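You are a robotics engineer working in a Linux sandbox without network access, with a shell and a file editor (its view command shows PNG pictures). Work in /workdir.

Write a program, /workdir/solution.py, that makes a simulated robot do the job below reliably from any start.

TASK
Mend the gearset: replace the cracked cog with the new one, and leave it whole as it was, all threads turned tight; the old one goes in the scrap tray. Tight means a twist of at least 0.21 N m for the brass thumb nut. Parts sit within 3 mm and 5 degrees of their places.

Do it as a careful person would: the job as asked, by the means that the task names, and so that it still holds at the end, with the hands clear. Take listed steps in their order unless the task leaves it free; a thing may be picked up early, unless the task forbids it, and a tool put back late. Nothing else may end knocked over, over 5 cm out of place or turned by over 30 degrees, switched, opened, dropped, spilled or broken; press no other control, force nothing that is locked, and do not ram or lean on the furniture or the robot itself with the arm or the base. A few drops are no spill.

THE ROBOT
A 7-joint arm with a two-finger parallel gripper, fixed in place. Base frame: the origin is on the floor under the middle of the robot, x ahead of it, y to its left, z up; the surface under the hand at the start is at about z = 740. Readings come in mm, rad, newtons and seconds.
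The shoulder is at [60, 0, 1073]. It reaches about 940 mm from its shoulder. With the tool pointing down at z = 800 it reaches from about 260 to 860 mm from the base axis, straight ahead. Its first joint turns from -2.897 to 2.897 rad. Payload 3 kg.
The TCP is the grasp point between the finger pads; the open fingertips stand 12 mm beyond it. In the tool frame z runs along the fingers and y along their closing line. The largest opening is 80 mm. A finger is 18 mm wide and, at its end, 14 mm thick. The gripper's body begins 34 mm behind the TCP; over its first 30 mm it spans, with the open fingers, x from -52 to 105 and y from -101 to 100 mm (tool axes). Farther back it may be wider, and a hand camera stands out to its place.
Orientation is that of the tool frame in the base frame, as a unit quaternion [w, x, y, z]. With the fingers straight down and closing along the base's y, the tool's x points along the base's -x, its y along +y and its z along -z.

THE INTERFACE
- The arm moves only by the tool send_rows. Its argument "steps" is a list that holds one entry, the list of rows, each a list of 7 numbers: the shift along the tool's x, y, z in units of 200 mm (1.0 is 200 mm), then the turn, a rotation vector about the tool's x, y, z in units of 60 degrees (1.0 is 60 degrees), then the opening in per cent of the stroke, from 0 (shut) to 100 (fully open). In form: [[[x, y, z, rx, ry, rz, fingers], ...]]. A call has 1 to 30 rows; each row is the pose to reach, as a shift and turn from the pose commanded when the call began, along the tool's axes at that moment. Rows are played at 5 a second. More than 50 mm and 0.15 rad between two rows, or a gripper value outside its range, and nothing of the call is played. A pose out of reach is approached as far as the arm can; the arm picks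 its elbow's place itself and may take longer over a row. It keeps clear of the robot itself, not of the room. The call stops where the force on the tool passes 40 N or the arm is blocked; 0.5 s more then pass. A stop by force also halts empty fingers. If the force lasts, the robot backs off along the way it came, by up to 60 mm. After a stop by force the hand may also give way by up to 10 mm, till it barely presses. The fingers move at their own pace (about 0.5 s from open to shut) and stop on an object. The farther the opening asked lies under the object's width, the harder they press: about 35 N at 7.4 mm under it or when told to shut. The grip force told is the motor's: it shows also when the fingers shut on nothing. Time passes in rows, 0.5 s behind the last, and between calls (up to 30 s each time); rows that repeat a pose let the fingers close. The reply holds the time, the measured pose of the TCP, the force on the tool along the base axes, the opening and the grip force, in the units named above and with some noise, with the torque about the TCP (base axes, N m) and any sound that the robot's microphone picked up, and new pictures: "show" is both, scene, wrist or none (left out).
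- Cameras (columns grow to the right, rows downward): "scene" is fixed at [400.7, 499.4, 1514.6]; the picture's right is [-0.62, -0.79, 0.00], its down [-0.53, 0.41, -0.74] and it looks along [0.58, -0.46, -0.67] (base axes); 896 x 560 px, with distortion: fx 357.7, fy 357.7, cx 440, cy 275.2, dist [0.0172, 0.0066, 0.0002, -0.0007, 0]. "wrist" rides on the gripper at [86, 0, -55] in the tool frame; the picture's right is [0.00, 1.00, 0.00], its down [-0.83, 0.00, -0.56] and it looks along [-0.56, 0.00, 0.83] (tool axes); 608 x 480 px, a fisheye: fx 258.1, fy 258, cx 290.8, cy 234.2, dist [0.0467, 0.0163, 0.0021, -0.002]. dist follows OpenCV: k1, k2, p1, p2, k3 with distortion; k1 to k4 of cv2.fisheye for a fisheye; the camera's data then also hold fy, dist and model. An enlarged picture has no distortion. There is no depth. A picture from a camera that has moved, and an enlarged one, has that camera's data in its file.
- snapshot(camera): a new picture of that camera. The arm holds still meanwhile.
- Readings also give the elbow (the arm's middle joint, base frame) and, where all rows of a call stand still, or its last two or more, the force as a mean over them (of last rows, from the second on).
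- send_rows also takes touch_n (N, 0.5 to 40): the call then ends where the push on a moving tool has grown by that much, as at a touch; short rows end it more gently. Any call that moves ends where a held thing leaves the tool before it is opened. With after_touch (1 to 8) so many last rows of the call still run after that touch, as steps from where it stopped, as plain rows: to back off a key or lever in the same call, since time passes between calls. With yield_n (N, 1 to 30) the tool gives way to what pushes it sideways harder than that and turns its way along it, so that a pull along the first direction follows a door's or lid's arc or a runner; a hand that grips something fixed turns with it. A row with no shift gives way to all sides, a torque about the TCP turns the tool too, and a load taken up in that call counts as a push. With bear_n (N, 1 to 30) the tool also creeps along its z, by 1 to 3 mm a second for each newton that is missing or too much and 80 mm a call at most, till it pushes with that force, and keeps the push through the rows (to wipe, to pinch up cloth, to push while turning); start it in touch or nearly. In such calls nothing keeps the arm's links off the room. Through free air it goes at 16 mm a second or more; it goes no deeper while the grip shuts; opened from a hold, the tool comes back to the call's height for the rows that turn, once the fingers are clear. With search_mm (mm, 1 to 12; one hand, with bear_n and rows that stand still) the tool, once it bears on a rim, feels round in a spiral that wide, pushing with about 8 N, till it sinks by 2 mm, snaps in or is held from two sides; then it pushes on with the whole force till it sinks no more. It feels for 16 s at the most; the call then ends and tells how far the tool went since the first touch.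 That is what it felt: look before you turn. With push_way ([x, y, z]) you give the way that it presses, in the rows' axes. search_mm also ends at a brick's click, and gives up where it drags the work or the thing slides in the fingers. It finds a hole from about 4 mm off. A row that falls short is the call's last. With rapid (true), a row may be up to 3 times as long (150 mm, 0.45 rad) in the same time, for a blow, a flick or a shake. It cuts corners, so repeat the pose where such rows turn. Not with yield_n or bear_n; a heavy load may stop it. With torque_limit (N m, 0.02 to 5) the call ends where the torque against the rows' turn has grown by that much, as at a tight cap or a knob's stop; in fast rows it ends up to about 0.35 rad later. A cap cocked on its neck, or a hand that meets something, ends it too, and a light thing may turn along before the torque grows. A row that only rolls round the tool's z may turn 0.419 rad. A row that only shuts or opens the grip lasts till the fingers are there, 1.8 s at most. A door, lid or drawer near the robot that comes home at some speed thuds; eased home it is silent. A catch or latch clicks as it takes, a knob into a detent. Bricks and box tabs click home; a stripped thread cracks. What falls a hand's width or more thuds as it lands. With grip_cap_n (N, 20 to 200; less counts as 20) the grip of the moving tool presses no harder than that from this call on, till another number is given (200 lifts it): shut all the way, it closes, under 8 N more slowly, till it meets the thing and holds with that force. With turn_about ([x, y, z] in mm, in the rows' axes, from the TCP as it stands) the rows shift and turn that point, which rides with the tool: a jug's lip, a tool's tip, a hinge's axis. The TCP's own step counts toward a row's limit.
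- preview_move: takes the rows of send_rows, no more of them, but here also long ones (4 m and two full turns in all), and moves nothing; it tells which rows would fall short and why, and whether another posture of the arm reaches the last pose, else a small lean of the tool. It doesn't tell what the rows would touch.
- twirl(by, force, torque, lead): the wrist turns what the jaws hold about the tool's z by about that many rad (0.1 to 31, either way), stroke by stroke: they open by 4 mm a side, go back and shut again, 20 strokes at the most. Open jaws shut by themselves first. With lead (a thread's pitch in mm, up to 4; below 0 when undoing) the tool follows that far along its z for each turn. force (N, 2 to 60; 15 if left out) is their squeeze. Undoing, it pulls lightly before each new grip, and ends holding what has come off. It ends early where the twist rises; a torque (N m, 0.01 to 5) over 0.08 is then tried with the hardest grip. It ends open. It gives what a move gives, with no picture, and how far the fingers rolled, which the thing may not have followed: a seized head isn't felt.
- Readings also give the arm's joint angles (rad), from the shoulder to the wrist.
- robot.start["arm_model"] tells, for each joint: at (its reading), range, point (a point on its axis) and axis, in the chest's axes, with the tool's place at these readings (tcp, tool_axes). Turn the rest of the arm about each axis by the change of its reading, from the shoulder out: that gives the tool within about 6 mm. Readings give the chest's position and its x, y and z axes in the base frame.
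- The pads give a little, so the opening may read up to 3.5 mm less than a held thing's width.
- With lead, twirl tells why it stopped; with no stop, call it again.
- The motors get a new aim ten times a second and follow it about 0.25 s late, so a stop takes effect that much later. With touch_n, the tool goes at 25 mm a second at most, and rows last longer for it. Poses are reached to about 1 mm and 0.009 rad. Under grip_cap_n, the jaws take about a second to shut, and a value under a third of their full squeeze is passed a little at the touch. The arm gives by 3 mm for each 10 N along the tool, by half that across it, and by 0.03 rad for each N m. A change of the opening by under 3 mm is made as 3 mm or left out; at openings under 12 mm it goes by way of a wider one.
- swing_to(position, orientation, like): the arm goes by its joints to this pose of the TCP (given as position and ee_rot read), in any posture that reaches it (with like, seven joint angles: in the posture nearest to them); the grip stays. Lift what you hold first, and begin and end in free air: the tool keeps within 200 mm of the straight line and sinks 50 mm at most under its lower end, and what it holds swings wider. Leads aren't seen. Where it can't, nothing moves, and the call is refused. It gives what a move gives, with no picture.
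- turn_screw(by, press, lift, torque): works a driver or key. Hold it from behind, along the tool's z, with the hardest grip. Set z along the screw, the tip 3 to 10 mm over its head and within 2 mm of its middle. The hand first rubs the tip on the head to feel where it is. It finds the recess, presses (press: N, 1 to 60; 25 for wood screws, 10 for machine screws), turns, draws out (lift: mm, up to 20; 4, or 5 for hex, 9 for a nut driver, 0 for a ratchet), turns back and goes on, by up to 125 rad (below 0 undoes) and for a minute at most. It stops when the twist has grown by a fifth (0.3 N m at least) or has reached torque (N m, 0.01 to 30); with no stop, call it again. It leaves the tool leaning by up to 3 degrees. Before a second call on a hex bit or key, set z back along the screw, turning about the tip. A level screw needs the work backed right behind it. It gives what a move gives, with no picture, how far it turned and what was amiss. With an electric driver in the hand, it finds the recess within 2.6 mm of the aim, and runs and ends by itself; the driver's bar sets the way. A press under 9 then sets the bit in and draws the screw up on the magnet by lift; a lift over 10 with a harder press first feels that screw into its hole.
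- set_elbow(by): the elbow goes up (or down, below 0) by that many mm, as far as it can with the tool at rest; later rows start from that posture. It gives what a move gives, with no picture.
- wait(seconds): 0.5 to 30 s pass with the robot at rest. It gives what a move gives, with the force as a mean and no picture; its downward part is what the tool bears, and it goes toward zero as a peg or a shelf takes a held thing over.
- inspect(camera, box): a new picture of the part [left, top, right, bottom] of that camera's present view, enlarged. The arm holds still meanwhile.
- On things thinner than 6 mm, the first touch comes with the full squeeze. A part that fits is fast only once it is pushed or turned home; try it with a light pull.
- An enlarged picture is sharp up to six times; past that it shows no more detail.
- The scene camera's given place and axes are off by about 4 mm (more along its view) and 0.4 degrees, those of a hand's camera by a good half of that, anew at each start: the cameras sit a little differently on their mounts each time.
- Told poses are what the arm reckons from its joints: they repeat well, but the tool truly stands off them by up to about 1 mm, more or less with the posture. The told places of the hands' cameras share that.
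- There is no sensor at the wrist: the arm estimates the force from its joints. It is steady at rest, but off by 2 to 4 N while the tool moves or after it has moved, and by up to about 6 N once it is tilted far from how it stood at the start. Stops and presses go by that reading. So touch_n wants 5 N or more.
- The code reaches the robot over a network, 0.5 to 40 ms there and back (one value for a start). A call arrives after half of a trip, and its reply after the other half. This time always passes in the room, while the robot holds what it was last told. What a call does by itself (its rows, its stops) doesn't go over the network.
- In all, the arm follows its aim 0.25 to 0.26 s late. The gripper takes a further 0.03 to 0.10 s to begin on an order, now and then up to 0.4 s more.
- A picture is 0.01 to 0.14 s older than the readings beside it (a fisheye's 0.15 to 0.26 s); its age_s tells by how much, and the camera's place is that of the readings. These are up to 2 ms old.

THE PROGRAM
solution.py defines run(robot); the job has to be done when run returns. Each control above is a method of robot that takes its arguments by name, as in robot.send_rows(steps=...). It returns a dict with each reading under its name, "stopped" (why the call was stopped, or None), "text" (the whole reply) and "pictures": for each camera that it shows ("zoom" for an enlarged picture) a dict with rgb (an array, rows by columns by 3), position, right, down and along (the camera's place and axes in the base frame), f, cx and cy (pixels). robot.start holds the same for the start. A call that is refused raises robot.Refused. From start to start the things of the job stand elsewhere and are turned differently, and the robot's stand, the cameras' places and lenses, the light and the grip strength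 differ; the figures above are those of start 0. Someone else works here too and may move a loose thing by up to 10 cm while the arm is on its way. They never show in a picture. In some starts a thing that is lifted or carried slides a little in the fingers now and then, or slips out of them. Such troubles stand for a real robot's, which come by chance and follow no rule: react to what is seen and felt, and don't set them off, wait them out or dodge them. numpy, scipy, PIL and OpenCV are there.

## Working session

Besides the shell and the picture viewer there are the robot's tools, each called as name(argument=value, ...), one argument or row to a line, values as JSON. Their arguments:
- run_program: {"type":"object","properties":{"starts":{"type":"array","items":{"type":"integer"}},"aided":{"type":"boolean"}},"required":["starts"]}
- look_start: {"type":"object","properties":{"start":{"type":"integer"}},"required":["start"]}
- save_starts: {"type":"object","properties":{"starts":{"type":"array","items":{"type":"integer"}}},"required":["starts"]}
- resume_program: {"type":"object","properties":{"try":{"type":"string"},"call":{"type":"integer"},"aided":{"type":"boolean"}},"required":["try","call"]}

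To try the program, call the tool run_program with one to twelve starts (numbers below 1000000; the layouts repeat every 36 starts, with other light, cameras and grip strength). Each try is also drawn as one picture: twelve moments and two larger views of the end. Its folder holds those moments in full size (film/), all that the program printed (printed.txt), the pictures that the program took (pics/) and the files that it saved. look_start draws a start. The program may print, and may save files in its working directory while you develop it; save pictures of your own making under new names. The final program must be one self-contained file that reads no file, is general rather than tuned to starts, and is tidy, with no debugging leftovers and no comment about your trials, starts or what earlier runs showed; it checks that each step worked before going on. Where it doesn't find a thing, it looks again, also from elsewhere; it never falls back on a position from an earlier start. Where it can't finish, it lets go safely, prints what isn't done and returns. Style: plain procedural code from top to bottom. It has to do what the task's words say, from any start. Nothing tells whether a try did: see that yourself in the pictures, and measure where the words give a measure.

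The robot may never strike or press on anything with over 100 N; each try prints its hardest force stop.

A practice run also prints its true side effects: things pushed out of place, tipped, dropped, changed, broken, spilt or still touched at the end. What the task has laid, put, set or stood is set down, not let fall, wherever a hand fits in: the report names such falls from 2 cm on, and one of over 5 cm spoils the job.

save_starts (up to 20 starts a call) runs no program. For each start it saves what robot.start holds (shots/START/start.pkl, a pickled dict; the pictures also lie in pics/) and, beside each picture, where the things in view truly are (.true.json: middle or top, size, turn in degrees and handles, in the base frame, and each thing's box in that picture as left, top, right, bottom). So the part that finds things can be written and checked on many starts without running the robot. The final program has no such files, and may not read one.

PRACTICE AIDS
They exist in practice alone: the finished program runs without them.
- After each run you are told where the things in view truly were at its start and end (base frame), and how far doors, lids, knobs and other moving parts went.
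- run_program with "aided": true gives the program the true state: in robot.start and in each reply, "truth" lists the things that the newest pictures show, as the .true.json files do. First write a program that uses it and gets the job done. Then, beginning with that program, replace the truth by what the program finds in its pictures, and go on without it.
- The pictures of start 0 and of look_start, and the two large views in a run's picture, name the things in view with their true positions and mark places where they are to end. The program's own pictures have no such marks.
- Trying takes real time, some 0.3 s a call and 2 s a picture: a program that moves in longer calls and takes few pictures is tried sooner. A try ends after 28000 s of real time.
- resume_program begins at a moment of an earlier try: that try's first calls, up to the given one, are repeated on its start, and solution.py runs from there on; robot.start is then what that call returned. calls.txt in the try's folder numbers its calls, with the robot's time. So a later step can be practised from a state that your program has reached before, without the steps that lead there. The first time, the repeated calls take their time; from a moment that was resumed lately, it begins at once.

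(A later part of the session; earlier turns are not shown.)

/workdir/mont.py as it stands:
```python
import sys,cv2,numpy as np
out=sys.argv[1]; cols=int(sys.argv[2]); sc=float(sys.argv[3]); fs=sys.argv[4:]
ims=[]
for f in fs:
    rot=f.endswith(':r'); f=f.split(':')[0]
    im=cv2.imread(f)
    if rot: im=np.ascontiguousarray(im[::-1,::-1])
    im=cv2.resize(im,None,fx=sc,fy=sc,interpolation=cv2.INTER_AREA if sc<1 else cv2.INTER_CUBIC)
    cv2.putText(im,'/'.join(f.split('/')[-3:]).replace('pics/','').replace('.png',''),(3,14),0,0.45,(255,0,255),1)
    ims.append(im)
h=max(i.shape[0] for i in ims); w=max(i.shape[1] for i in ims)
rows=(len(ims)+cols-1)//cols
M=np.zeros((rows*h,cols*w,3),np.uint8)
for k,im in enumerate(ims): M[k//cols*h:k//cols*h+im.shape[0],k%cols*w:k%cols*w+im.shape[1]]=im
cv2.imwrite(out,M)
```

```bash
cd /workdir && ls runs/014_start0; cut -c1-190 runs/014_start0/log.txt | grep -v "snapshot" | sed -n 1,150p
```

```text
calls.txt
film
film.png
log.txt
pics
printed.txt
solution.py
#1 t1 find_gearset>go 2  [ 532.2  -65.1 1089.6   -0.    -0.1   -0.1] F [-0.4 -1.2 -0.3] Mz-0.14 w80.0 
#2 t3 find_gearset>go 6  [ 629.7  103.3 1089.9   -0.1    0.2   10.4] F [-0.1  0.1  0. ] Mz-0.02 w80.0 
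#4 t4 overview>go 2  [ 629.6  103.1 1090.2    0.4   -0.2   10.3] F [1.4 0.3 0.3] Mz0.00 w80.0 
#5 t5 overview>go 2  [ 634.9   95.9 1089.6   -0.1    0.2    9.4] F [-0.7  0.6 -0.2] Mz-0.04 w80.0 
#7 t10 overview>go 22  [ 558.2  280.4 1089.6   -0.1   -0.3  161.5] F [-0.2 -1.6 -1.8] Mz-0.03 w80.0 
#8 t12 overview>go 9  [ 529.5  347.1 1090.4   -0.2    0.3  216.1] F [-1.7 -1.5  1.9] Mz-0.07 w80.0 
#10 t14 overview>go 8  [ 636.7   95.3 1089.2    0.4   -0.1  189.4] F [ 0.3 -0.6 -0.3] Mz0.10 w80.0 
#12 t16 overview>go 8  [ 617.  -176.2 1091.4   -0.1   -0.2  162.5] F [1.2 0.  0.2] Mz-0.02 w80.0 
#14 t20 travel>go 15  [634.6  96.6 884.3   0.    0.1 180. ] F [ 0.7  0.5 -0.1] Mz0.00 w80.0 
#16 t24 travel>go 16  [635.4  -8.7 905.2   0.2  -0.1  90.2] F [ 0.3 -1.9  0.5] Mz0.00 w80.0 
#18 t28 travel>go 16  [636.1  96.  929.8  -0.2   0.2   0. ] F [0.3 0.2 2.2] Mz-0.08 w80.0 
#20 t32 travel>go 16  [636.  199.6 904.2  -0.2  -0.  -85.9] F [-0.8 -2.6  1.2] Mz0.01 w80.0 
    cal [636.   94.5] -90.04 [-1.5  0.3 -1.4] [-0.02, 0.03, -0.13] 19
    fit KNOB x4 [636.   94.5 815. ] tip [0. 0.] yaw-90.2 a=0.97 1.4s err[ 1.  -0.5  0. ] dyaw-0.2 tilt0
    fit TRAY x4 [ 642.6 -260.6  740.3] tip [0. 0.] yaw-73.4 a=0.95 1.0s err[   7.6 -251.6  -47.7] dyaw16.6 tilt0
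    fit COG x4 [439.  137.2 736.4] tip [0. 0.] yaw-90.0 a=0.79 0.9s err[-1.   0.2 -3.6] dyaw1.0 tilt0
#22 t40 travel>go 8  [636.2  95.1 878.6  -0.1  -0.1 -54.1] F [-0.1 -0.6  1. ] Mz-0.08 w66.1 
#23 t41 settle>go 2  [635.6  94.4 853.3  -0.1  -0.1 -54.1] F [ 1.   0.1 -2.4] Mz0.03 w66.1 
#24 t42 settle>go 2  [636.3  94.9 853.6   0.2   0.2 -54.3] F [ 1.1  0.  -1. ] Mz0.05 w66.1 
#25 t43 settle>go 2  [635.6  94.5 853.5  -0.   -0.3 -54.1] F [ 0.5  0.4 -1.6] Mz-0.08 w66.1 
#26 t45 reach_for>lower 7 {'touch_n': 7} [636.   94.3 828.4   0.2   0.2 -54.1] F [ 0.9 -1.1 -0.1] Mz-0.07 w66.1 
#27 t46 hold>set_fingers 1  [636.   94.3 828.4   0.2   0.2 -54.1] F [ 0.7 -1.2 -0.1] Mz-0.05 w50.5 
    fit KNOB/held x1 [-2.9  0.2 21.3] tip [-7.5  0.3] yaw-143.5 a=0.88 0.5s err[ 3.4 -3.7 -8. ] dyaw-0.6 tilt0
#29 t48 take>lift 4  [635.9  94.1 852.2   0.2   0.3 -54.1] F [-1.6  0.1 -1.9] Mz-0.15 w50.5  heard: pop
#30 t52 travel>go 15  [452.3 -40.9 789.1   0.1   0.1 -54.1] F [ 0.   0.3 -1.2] Mz0.04 w50.5 
    fit KNOB/held x1 [-0.8 -0.5 20.5] tip [-11.1   1.1] yaw-142.1 a=0.85 0.5s err[ 1.4 -3.  -6.5] dyaw-2.1 tilt0
#32 t55 stand>lower 12 {'touch_n': 6} [452.9 -41.4 754.3  -1.7  -2.2 -53.2] F [ 2.3 -0.9  0.3] Mz0.00 w50.5 stopped in row 11: the force on the tool changed by as much as was asked; the comm
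#33 t56 let_go>set_fingers 1  [452.9 -41.5 754.2  -1.8  -2.  -53.2] F [ 2.2 -0.8  0.5] Mz0.00 w63.5 
#34 t57 let_go>go 3  [452.2 -42.5 805.1  -1.6  -2.3 -53. ] F [ 2.   0.1 -1.7] Mz-0.03 w63.5 
    fit KNOB x1 [453.2 -41.  740. ] tip [0. 0.] yaw-89.9 a=0.96 0.5s err[1.2 0.  0. ] dyaw0.1 tilt0
#36 t60 travel>go 12  [636.1 199.1 858.9  -0.   -0.1 -50.1] F [ 0.8 -0.6  0. ] Mz0.09 w44.4 
#37 t61 settle>go 2  [635.9 198.9 834.8  -0.   -0.1 -50.1] F [-0.7 -1.   0.9] Mz0.03 w44.4 
#38 t62 settle>go 2  [636.5 198.  834.8  -0.   -0.1 -50.1] F [0.3 0.3 0.4] Mz-0.01 w44.4 
#39 t63 settle>go 2  [635.7 198.7 833.8  -0.   -0.1 -50.1] F [ 0.3 -0.2  0.3] Mz0.01 w44.4 
#40 t65 reach_for>lower 7 {'touch_n': 7} [635.6 198.1 809.9   0.2   0.3 -50.1] F [-1.4 -1.   0.3] Mz-0.02 w44.4 
#41 t132 unscrew>twirl twirl {'force': 30, 'by': -31, 'lead': -1.25} [635.5 199.  813.1  -0.7  -0.1 240.5] F [-0.9 -1.8  0.6] Mz-0.06 w44.1  fingers rolled: -17.628
#42 t133 settle>go 2  [636.1 198.7 813.    0.1  -0.1 240.5] F [-1.5 -1.8  0.9] Mz-0.10 w44.1 
#43 t207 unscrew>twirl twirl {'force': 30, 'by': -31, 'lead': -1.25} [635.6 198.8 816.7  -0.7   0.4 240.3] F [ 0.2 -0.5  0.3] Mz-0.02 w44.1  fingers rolled: -15.708
#44 t208 settle>go 2  [635.9 198.5 816.6  -0.1  -0.2 240.3] F [ 0.1 -0.4  0.7] Mz0.02 w44.1 
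#45 t252 unscrew>twirl twirl {'force': 30, 'by': -31, 'lead': -1.25} [635.3 198.3 823.9  -0.1   0.1 240.7] F [ 0.1 -1.  -0.9] Mz-0.05 w28.1 it has come off its thread and is still held finge
#46 t254 hold>set_fingers 1  [635.3 198.3 823.7  -0.1   0.1 240.7] F [ 0.  -1.  -0.9] Mz-0.05 w28.1 
    fit NUT/held x1 [-2.   0.3 16.8] tip [-0.7 -0. ] yaw74.8 a=0.95 0.9s err[-0.5 -1.7 -1.1] dyaw-0.1 tilt0
#48 t256 take_off>unscrew 5 {'touch_n': 12} [635.3 198.9 843.6  -0.1   0.1 240.5] F [ 0.  -1.3  0.3] Mz-0.10 w28.1 
#49 t259 travel>go 12  [477.6 271.  792.   -0.1   0.9 194.9] F [ 1.1 -0.4  0.4] Mz-0.01 w28.1 
    fit NUT/held x1 [-2.5  0.7 17.3] tip [-0.8  0. ] yaw75.9 a=0.95 1.0s err[-1.9 -1.3 -2.3] dyaw-1.0 tilt1
#51 t263 stand>lower 12 {'touch_n': 6} [478.7 271.  755.2  -0.2   0.8 194.8] F [-0.9  0.3  1.7] Mz0.00 w28.1 stopped in row 12: the force on the tool changed by as much as was asked; the com
#52 t264 let_go>set_fingers 1  [478.7 271.  755.2  -0.2   0.8 194.8] F [-0.7  1.   0.3] Mz0.01 w42.0 
#53 t265 let_go>go 3  [478.5 271.5 805.2  -0.2   0.8 194.8] F [ 0.2  0.8 -1.3] Mz-0.11 w42.0 
    fit NUT x1 [479.2 270.9 740. ] tip [0. 0.] yaw-60.0 a=0.97 0.7s err[ 1.2 -0.1  0. ] dyaw0.0 tilt0
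#55 t269 travel>go 13  [634.9 -10.4 859.8  -0.   -0.1 149.9] F [ 0.7  0.  -0.8] Mz0.00 w45.2 
#56 t270 settle>go 2  [636.4  -8.9 834.9  -0.   -0.1 149.9] F [ 0.7 -0.8 -1.3] Mz0.05 w45.2 
#57 t271 settle>go 2  [635.7  -9.9 835.    0.1  -0.1 149.9] F [ 1.2 -0.2 -1.8] Mz-0.01 w45.2 
#58 t272 settle>go 2  [636.4  -8.9 833.7  -0.   -0.1 150.5] F [ 0.1 -0.8 -1.4] Mz0.00 w45.2 
#59 t274 reach_for>lower 7 {'touch_n': 7} [635.2  -9.4 810.1   0.   -0.  149.9] F [-0.7 -1.1 -0.1] Mz0.11 w45.2 
#60 t348 unscrew>twirl twirl {'force': 30, 'by': -31, 'lead': -1.25} [635.1  -9.5 813.7  -0.    0.1 220.5] F [-1.6 -1.7 -1.8] Mz-0.11 w44.9  fingers rolled: -16.93
#61 t349 settle>go 2  [636.  -10.  813.9  -0.    0.1 220.5] F [-1.2 -1.2 -1.9] Mz-0.13 w41.8 
#62 t350 settle>go 2  [635.8  -8.6 813.6  -0.    0.1 220.5] F [-0.4 -0.7 -1.2] Mz-0.05 w41.8 
#63 t351 settle>go 2  [635.8 -10.1 813.7  -0.    0.1 220.5] F [-1.2 -1.6  0.1] Mz-0.14 w41.8 
#64 t424 unscrew>twirl twirl {'force': 30, 'by': -31, 'lead': -1.25} [635.3  -9.3 816.5   0.1   0.4 220.7] F [-0.6 -0.9 -1.1] Mz-0.22 w44.9  fingers rolled: -15.708
#65 t425 settle>go 2  [636.   -9.7 816.7  -0.3   0.  220.7] F [-0.4  0.1 -1.3] Mz-0.23 w41.8 
#66 t456 unscrew>twirl twirl {'force': 30, 'by': -31, 'lead': -1.25} [635.6  -9.2 822.1  -0.5  -0.1 220.7] F [ 0.2  0.3 -3.1] Mz-0.05 w29.0 it has come off its thread and is still held finge
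#67 t457 hold>set_fingers 1  [635.6  -9.1 821.9  -0.5  -0.1 220.7] F [ 0.3  0.3 -3. ] Mz-0.05 w28.7 
    fit NUT/held x1 [-0.9  0.5 16.4] tip [-2.1  0.3] yaw31.7 a=0.96 0.9s err[ 0.  -1.4 -1.5] dyaw0.0 tilt0
#69 t459 take_off>unscrew 5 {'touch_n': 12} [635.6  -9.  842.6  -0.5  -0.1 220.7] F [ 0.4 -0.2 -0.9] Mz-0.14 w28.7 
#70 t464 travel>go 22  [629.1 -88.4 842.4   0.8  -1.3  79.3] F [ 0.9  0.4 -0.2] Mz0.08 w28.7 
#71 t467 travel>go 11  [ 627.1 -114.3  791.3    1.4   -1.6   31.4] F [ 0.2 -1.1  0. ] Mz0.09 w28.7 
    fit NUT/held x1 [-0.7 -0.3 15.6] tip [-2.3  0.3] yaw32.1 a=0.96 0.8s err[ 1.3  0.2 -0.2] dyaw-0.7 tilt2
#73 t471 stand>lower 11 {'touch_n': 6} [ 626.6 -114.4  755.1    1.4   -1.6   31.4] F [-0.5  0.  -0.2] Mz-0.08 w28.7 stopped in row 11: the force on the tool changed by as much as was asked; 
#74 t472 let_go>set_fingers 1  [ 626.6 -114.4  755.     1.4   -1.6   31.9] F [-0.3 -0.1  0.3] Mz-0.10 w42.9 
#75 t473 let_go>go 3  [ 626.5 -114.6  805.5    1.4   -1.6   31.9] F [-0.4 -0.2 -1.3] Mz-0.06 w42.9 
    fit NUT x1 [ 627.2 -114.8  740. ] tip [0. 0.] yaw-179.8 a=0.97 0.6s err[ 0.2 -0.8  0. ] dyaw0.2 tilt0
#77 t476 travel>go 10  [637.   94.5 860.    0.1   0.3  -0.2] F [ 1.1 -0.4 -1.4] Mz-0.06 w53.9 
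#78 t477 settle>go 2  [635.7  94.2 834.9   0.2  -0.3  -0.1] F [1.4 0.8 1.5] Mz0.09 w53.9 
#79 t478 settle>go 2  [636.5  94.7 835.1  -0.2   0.   -0.1] F [0.3 1.  0.6] Mz0.09 w53.9 
#80 t479 settle>go 2  [635.8  93.9 835.2  -0.2   0.   -0.1] F [0.  1.1 0.7] Mz0.07 w53.9 
#81 t481 reach_for>lower 7 {'touch_n': 7} [636.3  95.  809.6   0.1   0.5   0.5] F [ 1.8 -0.7 -0.4] Mz-0.01 w53.9 
#82 t482 hold>set_fingers 1  [636.1  95.1 809.2   0.3   0.2  -0.1] F [ 1.7 -1.4  0.4] Mz-0.04 w37.7 
    fit GUARD/held x1 [ 2.6 -0.5 19. ] tip [-5.7  0.3] yaw-90.1 a=0.76 0.3s err[-0.3 -0.3 -0.4] dyaw1.0 tilt0
#84 t485 take>lift 9  [636.1  95.  859.2   0.3   0.2  -0.1] F [ 0.5 -0.1 -1.3] Mz-0.06 w37.7 
#85 t489 travel>go 18  [635.2 382.2 793.2   0.3   0.2   0.3] F [-0.8 -1.2 -0.7] Mz0.00 w37.7 
    fit GUARD/held x1 [ 1.  -0.4 19.4] tip [-2.9  0.3] yaw-90.1 a=0.97 0.3s err[ 0.8 -0.1  0.3] dyaw0.4 tilt0
#87 t492 stand>lower 11 {'touch_n': 6} [636.5 383.1 759.4   0.5   0.2  -0.2] F [-0.7  0.9  0. ] Mz0.00 w37.7 stopped in row 11: the force on the tool changed by as much as was asked; the com
#88 t493 let_go>set_fingers 1  [636.2 382.9 759.4   0.5   0.2  -0.2] F [-0.5  0.8  0.4] Mz-0.04 w51.9 
#89 t494 let_go>go 3  [635.7 382.6 808.9   0.5   0.2  -0.2] F [ 1.7 -2.   1.2] Mz-0.20 w51.9 
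    fit GUARD x1 [636.4 382.3 740. ] tip [0. 0.] yaw-90.2 a=0.96 0.2s err[ 1.4 -0.7  0.5] dyaw0.8 tilt0
    ears -90.16 -> -40.87 True
#91 t500 travel>go 22  [575.4 167.1 876.9  -0.1  -0.2 135.1] F [-0.8 -2.   0.7] Mz-0.15 w51.9 
#92 t502 travel>go 10  [551.7  80.7 876.5  -0.1   0.1 189.5] F [-0.9 -0.5 -0.1] Mz-0.08 w51.9 
    fit COG x1 [590.2  94.5 754. ] tip [0. 0.] yaw-90.0 a=0.80 0.6s err[-0.8 -0.5  0. ] dyaw-10.0 tilt0
    fit COG x1 [658.2  55.  754. ] tip [0. 0.] yaw-89.7 a=0.92 0.6s err[ 1.2 -2.   0. ] dyaw-9.7 tilt0
    fit COG x1 [658.1 133.7 754. ] tip [0. 0.] yaw-89.8 a=0.94 0.7s err[1.1 0.7 0. ] dyaw-9.8 tilt0
#94 t506 travel>go 9  [591.4  95.  833.4   0.2   0.2 160. ] F [-1.4  0.9 -1.2] Mz-0.05 w39.7 
#95 t507 settle>go 2  [591.8  94.  808.6  -0.1  -0.1 160.5] F [-1.3  0.5  1.1] Mz-0.01 w39.7 
#96 t508 settle>go 2  [592.5  94.7 809.6  -0.1  -0.1 160. ] F [-0.9 -0.5  0.3] Mz-0.12 w39.7 
#97 t509 settle>go 2  [592.6  94.6 809.6   0.2   0.4 160. ] F [-1.  -0.7 -0.5] Mz-0.12 w39.7 
#98 t511 reach_for>lower 7 {'touch_n': 7} [592.   94.5 783.3   0.2  -0.3 160.1] F [-0.2  0.1  0. ] Mz0.07 w39.7 
#99 t512 hold>set_fingers 1  [592.   94.5 783.3   0.2  -0.4 160.1] F [ 0.  -0.1  0.1] Mz0.07 w22.9 
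    fit COG/held x1 [-10.4   3.6  37.2] tip [-1.6 -0.1] yaw-17.1 a=0.70 0.6s err[-10.3  -0.1  -8. ] dyaw-0.8 tilt0
#101 t515 take>lift 9  [591.7  94.4 833.2   0.2  -0.3 160.1] F [ 0.4 -1.4  0.4] Mz-0.16 w22.9 
#102 t520 travel>go 21  [ 643.6 -260.6  825.    -0.8    0.    50.4] F [ 0.2 -1.1  0.4] Mz-0.02 w22.9 
    fit COG/held x1 [-4.2 -0.  34.2] tip [-4.7 -0.3] yaw-8.4 a=0.88 0.7s err[ 3.2  2.3 -4.3] dyaw-9.2 tilt1
    fit TRAY x1 [ 644.2 -261.7  740. ] tip [0. 0.] yaw-74.0 a=0.98 0.2s err[ 3.2 -0.7  0. ] dyaw-1.0 tilt0
#105 t525 stand>lower 17 {'touch_n': 6} [ 644.3 -256.2  773.5    1.9   -1.6   57. ] F [ 1.2 -0.3  0.6] Mz-0.01 w22.9 stopped in row 16: the force on the tool changed by as much as was asked;
#106 t526 let_go>set_fingers 1  [ 644.2 -256.2  773.5    1.9   -1.6   57. ] F [ 1.4 -0.3  0.1] Mz-0.02 w37.7 
#107 t527 let_go>go 3  [ 643.2 -256.6  823.7    2.2   -1.3   57.5] F [-0.2 -0.5  0.8] Mz0.01 w37.7 
    fit COG x1 [ 646.3 -256.1  744. ] tip [0. 0.] yaw-130.5 a=0.73 0.7s err[ 1.3 -1.1  0. ] dyaw-4.5 tilt0
#109 t531 travel>go 15  [440.9 138.3 819.2  -0.1  -0.5  59.7] F [ 0.2 -0.8  1.3] Mz-0.03 w37.7 
    fit COG x1 [440.4 136.7 740. ] tip [0. 0.] yaw-100.7 a=0.90 0.7s err[ 0.4 -0.3  0. ] dyaw-9.7 tilt0
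#111 t533 travel>go 5  [439.8 135.7 819.3   0.3  -0.   49.3] F [ 0.2 -0.3  0.8] Mz0.01 w37.7 
    fit COG x1 [440.9 136.7 740. ] tip [0. 0.] yaw-102.0 a=0.84 0.7s err[ 0.9 -0.3  0. ] dyaw9.0 tilt0
#113 t535 settle>go 2  [441.  137.4 795.   -0.3   0.4  48.4] F [ 0.3  0.7 -0.2] Mz0.05 w37.7 
#114 t536 settle>go 2  [440.4 136.6 795.    0.3  -0.   47.9] F [-0.1  0.   0.3] Mz-0.01 w37.7 
#115 t537 settle>go 2  [441.1 135.9 794.8   0.3  -0.   47.9] F [-0.4  0.2 -0.2] Mz-0.01 w37.7 
#116 t539 reach_for>lower 7 {'touch_n': 7} [440.9 137.2 770.7  -0.5   0.   48.1] F [-0.7 -0.2 -0.3] Mz-0.09 w37.7 
#117 t540 hold>set_fingers 1  [440.9 137.1 770.9  -0.5   0.   48.1] F [-0.6  0.   0.3] Mz-0.09 w23.2 
    fit COG/held x1 [-3.2 -0.7 37. ] tip [-3.1 -0.4] yaw-30.0 a=0.89 0.7s err[ 4.3  2.4 -6.2] dyaw9.1 tilt0
#119 t542 take>lift 4  [440.9 137.4 790.4  -0.5  -0.1  48. ] F [-0.3 -1.5  0.5] Mz-0.13 w23.2 
#120 t546 travel>go 21  [592.   94.4 830.4   0.4  -0.5 160. ] F [-1.1 -0.5  1.2] Mz0.01 w23.2 
    fit COG/held x1 [-0.4  0.9 32.3] tip [-1.9 -0.1] yaw-31.9 a=0.93 0.7s err[-1.  -0.9 -1.9] dyaw-9.1 tilt1
#122 t548 settle>go 2  [588.5  97.2 815.2  -0.5  -1.6 158.4] F [ 1.1 -0.7  0.2] Mz0.02 w23.2 
#123 t549 settle>go 2  [588.9  97.9 815.1  -0.5  -1.6 158.4] F [ 1.4 -0.8 -0.3] Mz-0.01 w23.2 
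#124 t550 settle>go 2  [589.9  97.3 815.   -0.1  -1.3 158. ] F [ 0.5 -0.5  0.7] Mz-0.04 w23.2 
#125 t553 bring_to>lower 10 {'touch_n': 7} [590.4  95.2 784.4  -0.7  -1.7 158.3] F [ 1.2 -2.5  0. ] Mz0.03 w23.2 stopped in row 10: the force on the tool changed by as much as was asked; the
#126 t557 put_on>work_down 20 {'bear_n': 8} [590.2  95.8 783.2  -0.6  -1.9 158. ] F [ 0.2 -5.   6.9] Mz0.01 w23.2 
#127 t558 work_down>lower 2 {'touch_n': 8} [590.   95.7 782.9  -0.6  -1.9 158.1] F [ 0.3 -2.2 -0.5] Mz0.01 w23.2 stopped in row 2: the force on the tool changed by as much as was asked; the 
    fit COG/held x1 [-5.8  2.9 32.9] tip [-0.9 -0.2] yaw-36.3 a=0.83 0.7s err[-7.1  0.1 -4.2] dyaw-4.6 tilt0
#129 t560 let_go>set_fingers 1  [588.3  97.3 782.9  -0.6  -1.9 158.1] F [-0.3 -0.4 -1.2] Mz-0.09 w37.1 
#130 t561 let_go>go 3  [588.7  97.2 832.8  -0.6  -1.9 158.1] F [-0.5  1.3 -0.4] Mz-0.17 w37.1 
#131 t566 travel>go 19  [635.5 382.3 810.1   0.1   0.3  49.2] F [ 0.3 -0.5  1. ] Mz0.10 w53.1 
    fit GUARD x1 [635.5 382.  740. ] tip [0. 0.] yaw-40.9 a=0.90 0.2s err[ 0.5 -1.   0.5] dyaw50.1 tilt0
    ears -40.87 -> -92.76 True
#133 t569 travel>go 11  [635.7 381.9 810.2   0.1  -0.   -2.6] F [-0.1 -1.   0.3] Mz-0.05 w53.1 
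    fit GUARD x1 [635.7 382.3 740. ] tip [0. 0.] yaw-92.8 a=0.94 0.3s err[ 0.7 -0.7  0.5] dyaw-1.8 tilt0
    ears -92.76 -> -40.08 True
#135 t572 travel>go 11  [635.5 382.  810.2  -0.3  -0.1  49.9] F [ 0.   0.  -1.1] Mz-0.04 w53.1 
    fit GUARD x1 [636.  382.4 740. ] tip [0. 0.] yaw-40.1 a=0.92 0.3s err[ 1.  -0.6  0.5] dyaw50.9 tilt0
    ears -40.08 -> -92.88 True
#137 t575 travel>go 11  [635.9 382.7 809.8   0.1   0.1  -2.7] F [-0.2 -1.4  0.7] Mz-0.07 w53.1 
    fit GUARD x1 [636.2 382.1 740. ] tip [0. 0.] yaw-92.9 a=0.95 0.2s err[ 1.2 -0.9  0.5] dyaw-1.9 tilt0
    ears -92.88 -> -43.66 True
#139 t578 travel>go 11  [636.4 382.3 809.8   0.    0.3  46.1] F [ 0.3 -2.2 -0.8] Mz0.01 w53.1 
    fit GUARD x1 [636.1 382.1 740. ] tip [0. 0.] yaw-43.7 a=0.91 0.3s err[ 1.1 -0.9  0.5] dyaw47.3 tilt0
    ears -43.66 -> -93.42 True
PRINT Again: the fingers did not get round the guard.
#141 t580 back_off>set_fingers 1  [636.4 382.4 809.8   0.    0.3  46.1] F [ 0.3 -2.2 -0.7] Mz0.00 w65.2 
#142 t581 back_off>go 3  [635.9 382.4 876.    0.2   0.2  46. ] F [-1.1 -0.4 -0.3] Mz-0.08 w65.2 
#143 t584 travel>go 12  [637.  381.4 809.9   0.1  -0.1  -3.4] F [-1.9 -1.1  1. ] Mz0.00 w53.1 
    fit GUARD x1 [635.9 382.3 740. ] tip [0. 0.] yaw-93.4 a=0.95 0.3s err[ 0.9 -0.7  0.5] dyaw-2.4 tilt0
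    ears -93.42 -> -92.97 True
#145 t585 settle>go 2  [635.6 382.1 785.7   0.1  -0.1  -2.9] F [-0.4 -0.3 -0.1] Mz0.04 w53.1 
```

```bash
cd /workdir && grep -h -o "stopped in row.*" runs/00*/printed.txt runs/014_start0/calls.txt | cut -c1-200| sort | uniq -c | sort -rn | head -5; sed -n 30,34p runs/014_start0/calls.txt | cut -c1-300; cut -c1-170 runs/014_start0/log.txt | grep -v -e "snapshot" -e settle -e travel | sed -n '112,400p' | grep -v "let_go" | cut -c1-170; python3 mont.py tmp/m.png 3 1 runs/014_start0/pics/{028,090,100,118,121,134}_wrist.png
```

```text
      2 stopped in row 8: the force on the tool changed by as much as was aske 
      2 stopped in row 21: the force on the tool changed by as much as was ask 
      2 stopped in row 11: the force on the tool changed by as much as was ask 
      1 stopped in row 8: the force on the tool changed by as much as was asked; the commanded pose now lies on the row's line, as far along as the tool got stopped in row 8: the force on the tool changed by 
      1 stopped in row 7: the force on the tool changed by as much as was aske 
30 51.5 s send_rows
31 51.5 s snapshot
32 54.7 s send_rows
33 55.6 s send_rows
34 56.7 s send_rows
    fit NUT/held x1 [ 0.  -0.5 13.6] tip [-3.7 -0. ] yaw-120.2 a=0.95 0.8s err[-0.  -0.9  0.4] dyaw-0.6 tilt0
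#176 t628 bring_to>lower 5 {'touch_n': 7} [635.2 198.8 816.3  -0.3   0.1 -29.7] F [-1.6 -1.8  0.4] Mz0.04 w28.7 stopped in row 4: the force on the tool changed by as much
#177 t688 screw_on>twirl twirl {'force': 30, 'by': 31, 'lead': 1.25, 'torque': 0.35} [ 635.7  199.1  813.3    0.4    0.2 -110.5] F [ 0.1 -1.1  0.1] Mz-0.03 w44.9  fingers
#181 t751 screw_on>twirl twirl {'force': 30, 'by': 31, 'lead': 1.25, 'torque': 0.35} [ 635.5  198.5  811.1    0.1   -0.1 -110.9] F [-0.6 -1.7 -0.8] Mz-0.02 w44.9  fingers
#185 t788 screw_on>twirl twirl {'force': 30, 'by': 31, 'lead': 1.25, 'torque': 0.35} [635.6 198.7 810.6   0.   -0.   -9.6] F [ 0.4 -1.8  0.7] Mz-0.02 w44.4 the twist at t
#189 t792 screw_on>go 3  [635.8 199.3 860.4   0.   -0.   -9.6] F [-0.4 -0.7 -1.2] Mz0.02 w41.2 
    fit NUT x1 [636.3 198.3 794.5] tip [0. 0.] yaw-81.3 a=0.96 0.9s err[ 1.3 -0.7 -0.5] dyaw-0.3 tilt0
    fit NUT x1 [ 627.3 -114.3  740. ] tip [0. 0.] yaw-179.5 a=0.97 0.7s err[ 0.3 -0.3  0. ] dyaw0.5 tilt0
#196 t802 reach_for>lower 7 {'touch_n': 7} [ 627.4 -115.2  754.8   -0.1   -0.2  -39.6] F [-0.1  0.1  0.9] Mz-0.09 w44.4 
#197 t803 hold>set_fingers 1  [ 627.4 -114.7  754.6   -0.1   -0.2  -39.2] F [0.4 0.  2. ] Mz-0.06 w28.4 
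    fit NUT/held x1 [-0.1 -0.4 15.2] tip [-1.4 -0. ] yaw-39.8 a=0.95 1.0s err[ 0.4 -1.2 -0.6] dyaw-0.3 tilt0
#199 t805 take>lift 4  [ 627.6 -114.6  775.3   -0.1   -0.2  -39.2] F [ 1.4 -1.1 -1.5] Mz-0.04 w28.4 
    fit NUT/held x1 [-0.7 -0.2 15.8] tip [-2.9 -0.1] yaw-40.4 a=0.95 0.9s err[ 1.4 -1.7 -1.5] dyaw-0.3 tilt0
#203 t811 bring_to>lower 5 {'touch_n': 7} [635.7  -9.8 817.4  -0.   -0.1 -39.7] F [-0.4 -0.7  2.2] Mz0.07 w28.1 stopped in row 4: the force on the tool changed by as much
#204 t872 screw_on>twirl twirl {'force': 30, 'by': 31, 'lead': 1.25, 'torque': 0.35} [ 635.4   -9.6  814.8    0.3    0.6 -140.7] F [ 1.1 -0.1  0.6] Mz0.05 w44.1  fingers 
#206 t932 screw_on>twirl twirl {'force': 30, 'by': 31, 'lead': 1.25, 'torque': 0.35} [ 634.9   -9.6  811.9    0.5   -0.3 -141.2] F [ 0.2 -0.7  0.7] Mz-0.03 w44.1  fingers
#210 t969 screw_on>twirl twirl {'force': 30, 'by': 31, 'lead': 1.25, 'torque': 0.35} [635.4  -9.6 810.2  -0.   -0.5 -11.7] F [-0.5 -1.1 -1.8] Mz-0.03 w44.1 the twist at t
#214 t973 screw_on>go 3  [635.5  -9.8 859.8   0.1   0.3 -11.3] F [ 0.5 -1.5  0.6] Mz0.02 w44.1 
    fit NUT x1 [636.   -9.9 794.7] tip [0. 0.] yaw-85.1 a=0.96 0.8s err[ 1.  -0.9 -0.3] dyaw-0.1 tilt0
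    fit KNOB x1 [430.8 -17.8 740. ] tip [0. 0.] yaw-89.4 a=0.99 0.5s err[ 19.8 -19.8   0. ] dyaw1.6 tilt0
    fit KNOB x1 [431.1 -18.1 740. ] tip [0. 0.] yaw-89.5 a=0.98 0.5s err[ 20.1 -20.1   0. ] dyaw1.5 tilt0
    fit KNOB x1 [410.4   3.8 740. ] tip [0. 0.] yaw-91.0 a=0.99 0.5s err[ 0.4 -0.2  0. ] dyaw0.0 tilt0
    fit KNOB x1 [410.8   3.4 740. ] tip [0. 0.] yaw-91.0 a=0.97 0.6s err[ 0.8 -0.6  0. ] dyaw-0.0 tilt0
    fit KNOB x1 [410.7   3.4 740. ] tip [0. 0.] yaw-91.3 a=0.96 0.6s err[ 0.7 -0.6  0. ] dyaw-0.3 tilt0
#225 t987 reach_for>lower 7 {'touch_n': 7} [410.6   3.2 753.8   0.1  -0.2 -55.5] F [ 0.2 -0.8  0.1] Mz0.05 w65.2 
#226 t988 hold>set_fingers 1  [410.5   3.2 753.7   0.2  -0.2 -55.2] F [ 0.8 -0.5  0.2] Mz0.09 w50.5 
    fit KNOB/held x1 [-2.1 -0.3 21.8] tip [-10.9   0.5] yaw-141.7 a=0.84 0.5s err[ 2.4 -3.9 -8.2] dyaw-2.5 tilt0
#228 t990 take>lift 4  [410.2   3.3 773.8   0.   -0.2 -55. ] F [ 0.  -0.6 -0.9] Mz-0.06 w50.5 
PRINT Again: the knob left the fingers.
#230 t994 back_off>set_fingers 1  [537.2  53.7 857.7   0.2   0.2 -54.9] F [ 0.6 -1.5 -1.2] Mz0.09 w11.9 
#231 t994 back_off>go 2  [537.3  53.7 876.    0.2   0.2 -54.9] F [-1.2  0.8  0. ] Mz-0.11 w11.9 
    fit KNOB x2 [501.3  40.9 739.6] tip [0. 0.] yaw-90.9 a=0.92 0.6s err[ 1.3 -0.1 -0.4] dyaw-16.9 tilt0
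    fit KNOB x2 [500.8  40.9 739.5] tip [ 1.  -2.1] yaw-110.2 a=0.97 1.5s err[ 1.  -0.4 -0.5] dyaw-0.2 tilt0
    fit KNOB x1 [501.6  40.5 740. ] tip [0. 0.] yaw-110.5 a=0.97 0.5s err[ 1.6 -0.5  0. ] dyaw-0.5 tilt0
#245 t1022 reach_for>lower 7 {'touch_n': 7} [501.4  39.5 753.2  -0.1   0.5  -2.6] F [ 1.2 -1.6 -0.8] Mz0.14 w66.1 
#246 t1023 hold>set_fingers 1  [501.2  39.7 753.7  -0.1   0.3  -2.7] F [ 0.6 -1.6 -1.5] Mz0.08 w49.3 
    fit KNOB/held x1 [-0.2 -0.4 13.9] tip [ 2.5 -0.3] yaw-72.8 a=0.98 0.5s err[ 1.  -0.7 -0.2] dyaw0.1 tilt0
#248 t1025 take>lift 4  [501.2  39.9 773.7  -0.1   0.3  -2.7] F [0.3 0.4 0.9] Mz0.01 w49.3 
    fit KNOB/held x1 [ 0.7 -0.5 14.2] tip [ 0.8 -0.4] yaw-72.2 a=0.96 0.5s err[ 0.3 -0.6 -0.7] dyaw-0.1 tilt0
#254 t1033 bring_to>lower 6 {'touch_n': 7} [636.   94.5 829.6  -0.    0.2  17.9] F [ 0.  -1.8  0.6] Mz0.07 w49.3 stopped in row 6: the force on the tool changed by as muc
#255 t1036 press_on_knob 12 {'bear_n': 24} [636.8  94.9 828.3  -0.1  -0.2  17.8] F [-7.7 -1.9 24.4] Mz-0.02 w49.3  heard: snap
#256 t1037 press_on_knob>go 2  [636.8  94.9 828.3  -0.1  -0.2  17.8] F [-6.9 -1.8 22.2] Mz-0.05 w49.3 
#259 t1040 <module>>go 3  [636.8  95.1 927.3  -0.1   0.5  17.8] F [ 1.7 -1.1  0. ] Mz-0.03 w63.5 
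PRINT The gearset is mended and the cracked cog is in the scrap tray.[ WARN:0@0.011] global loadsave.cpp:275 findDecoder imread_('runs/014_start0/pics/028_wrist.png'): can't open/read file: check file path/integrity
Traceback (most recent call last):
  File "/workdir/mont.py", line 8, in <module>
    im=cv2.resize(im,None,fx=sc,fy=sc,interpolation=cv2.INTER_AREA if sc<1 else cv2.INTER_CUBIC)
cv2.error: OpenCV(4.12.0) /io/opencv/modules/imgproc/src/resize.cpp:4208: error: (-215:Assertion failed) !ssize.empty() in function 'resize'
```

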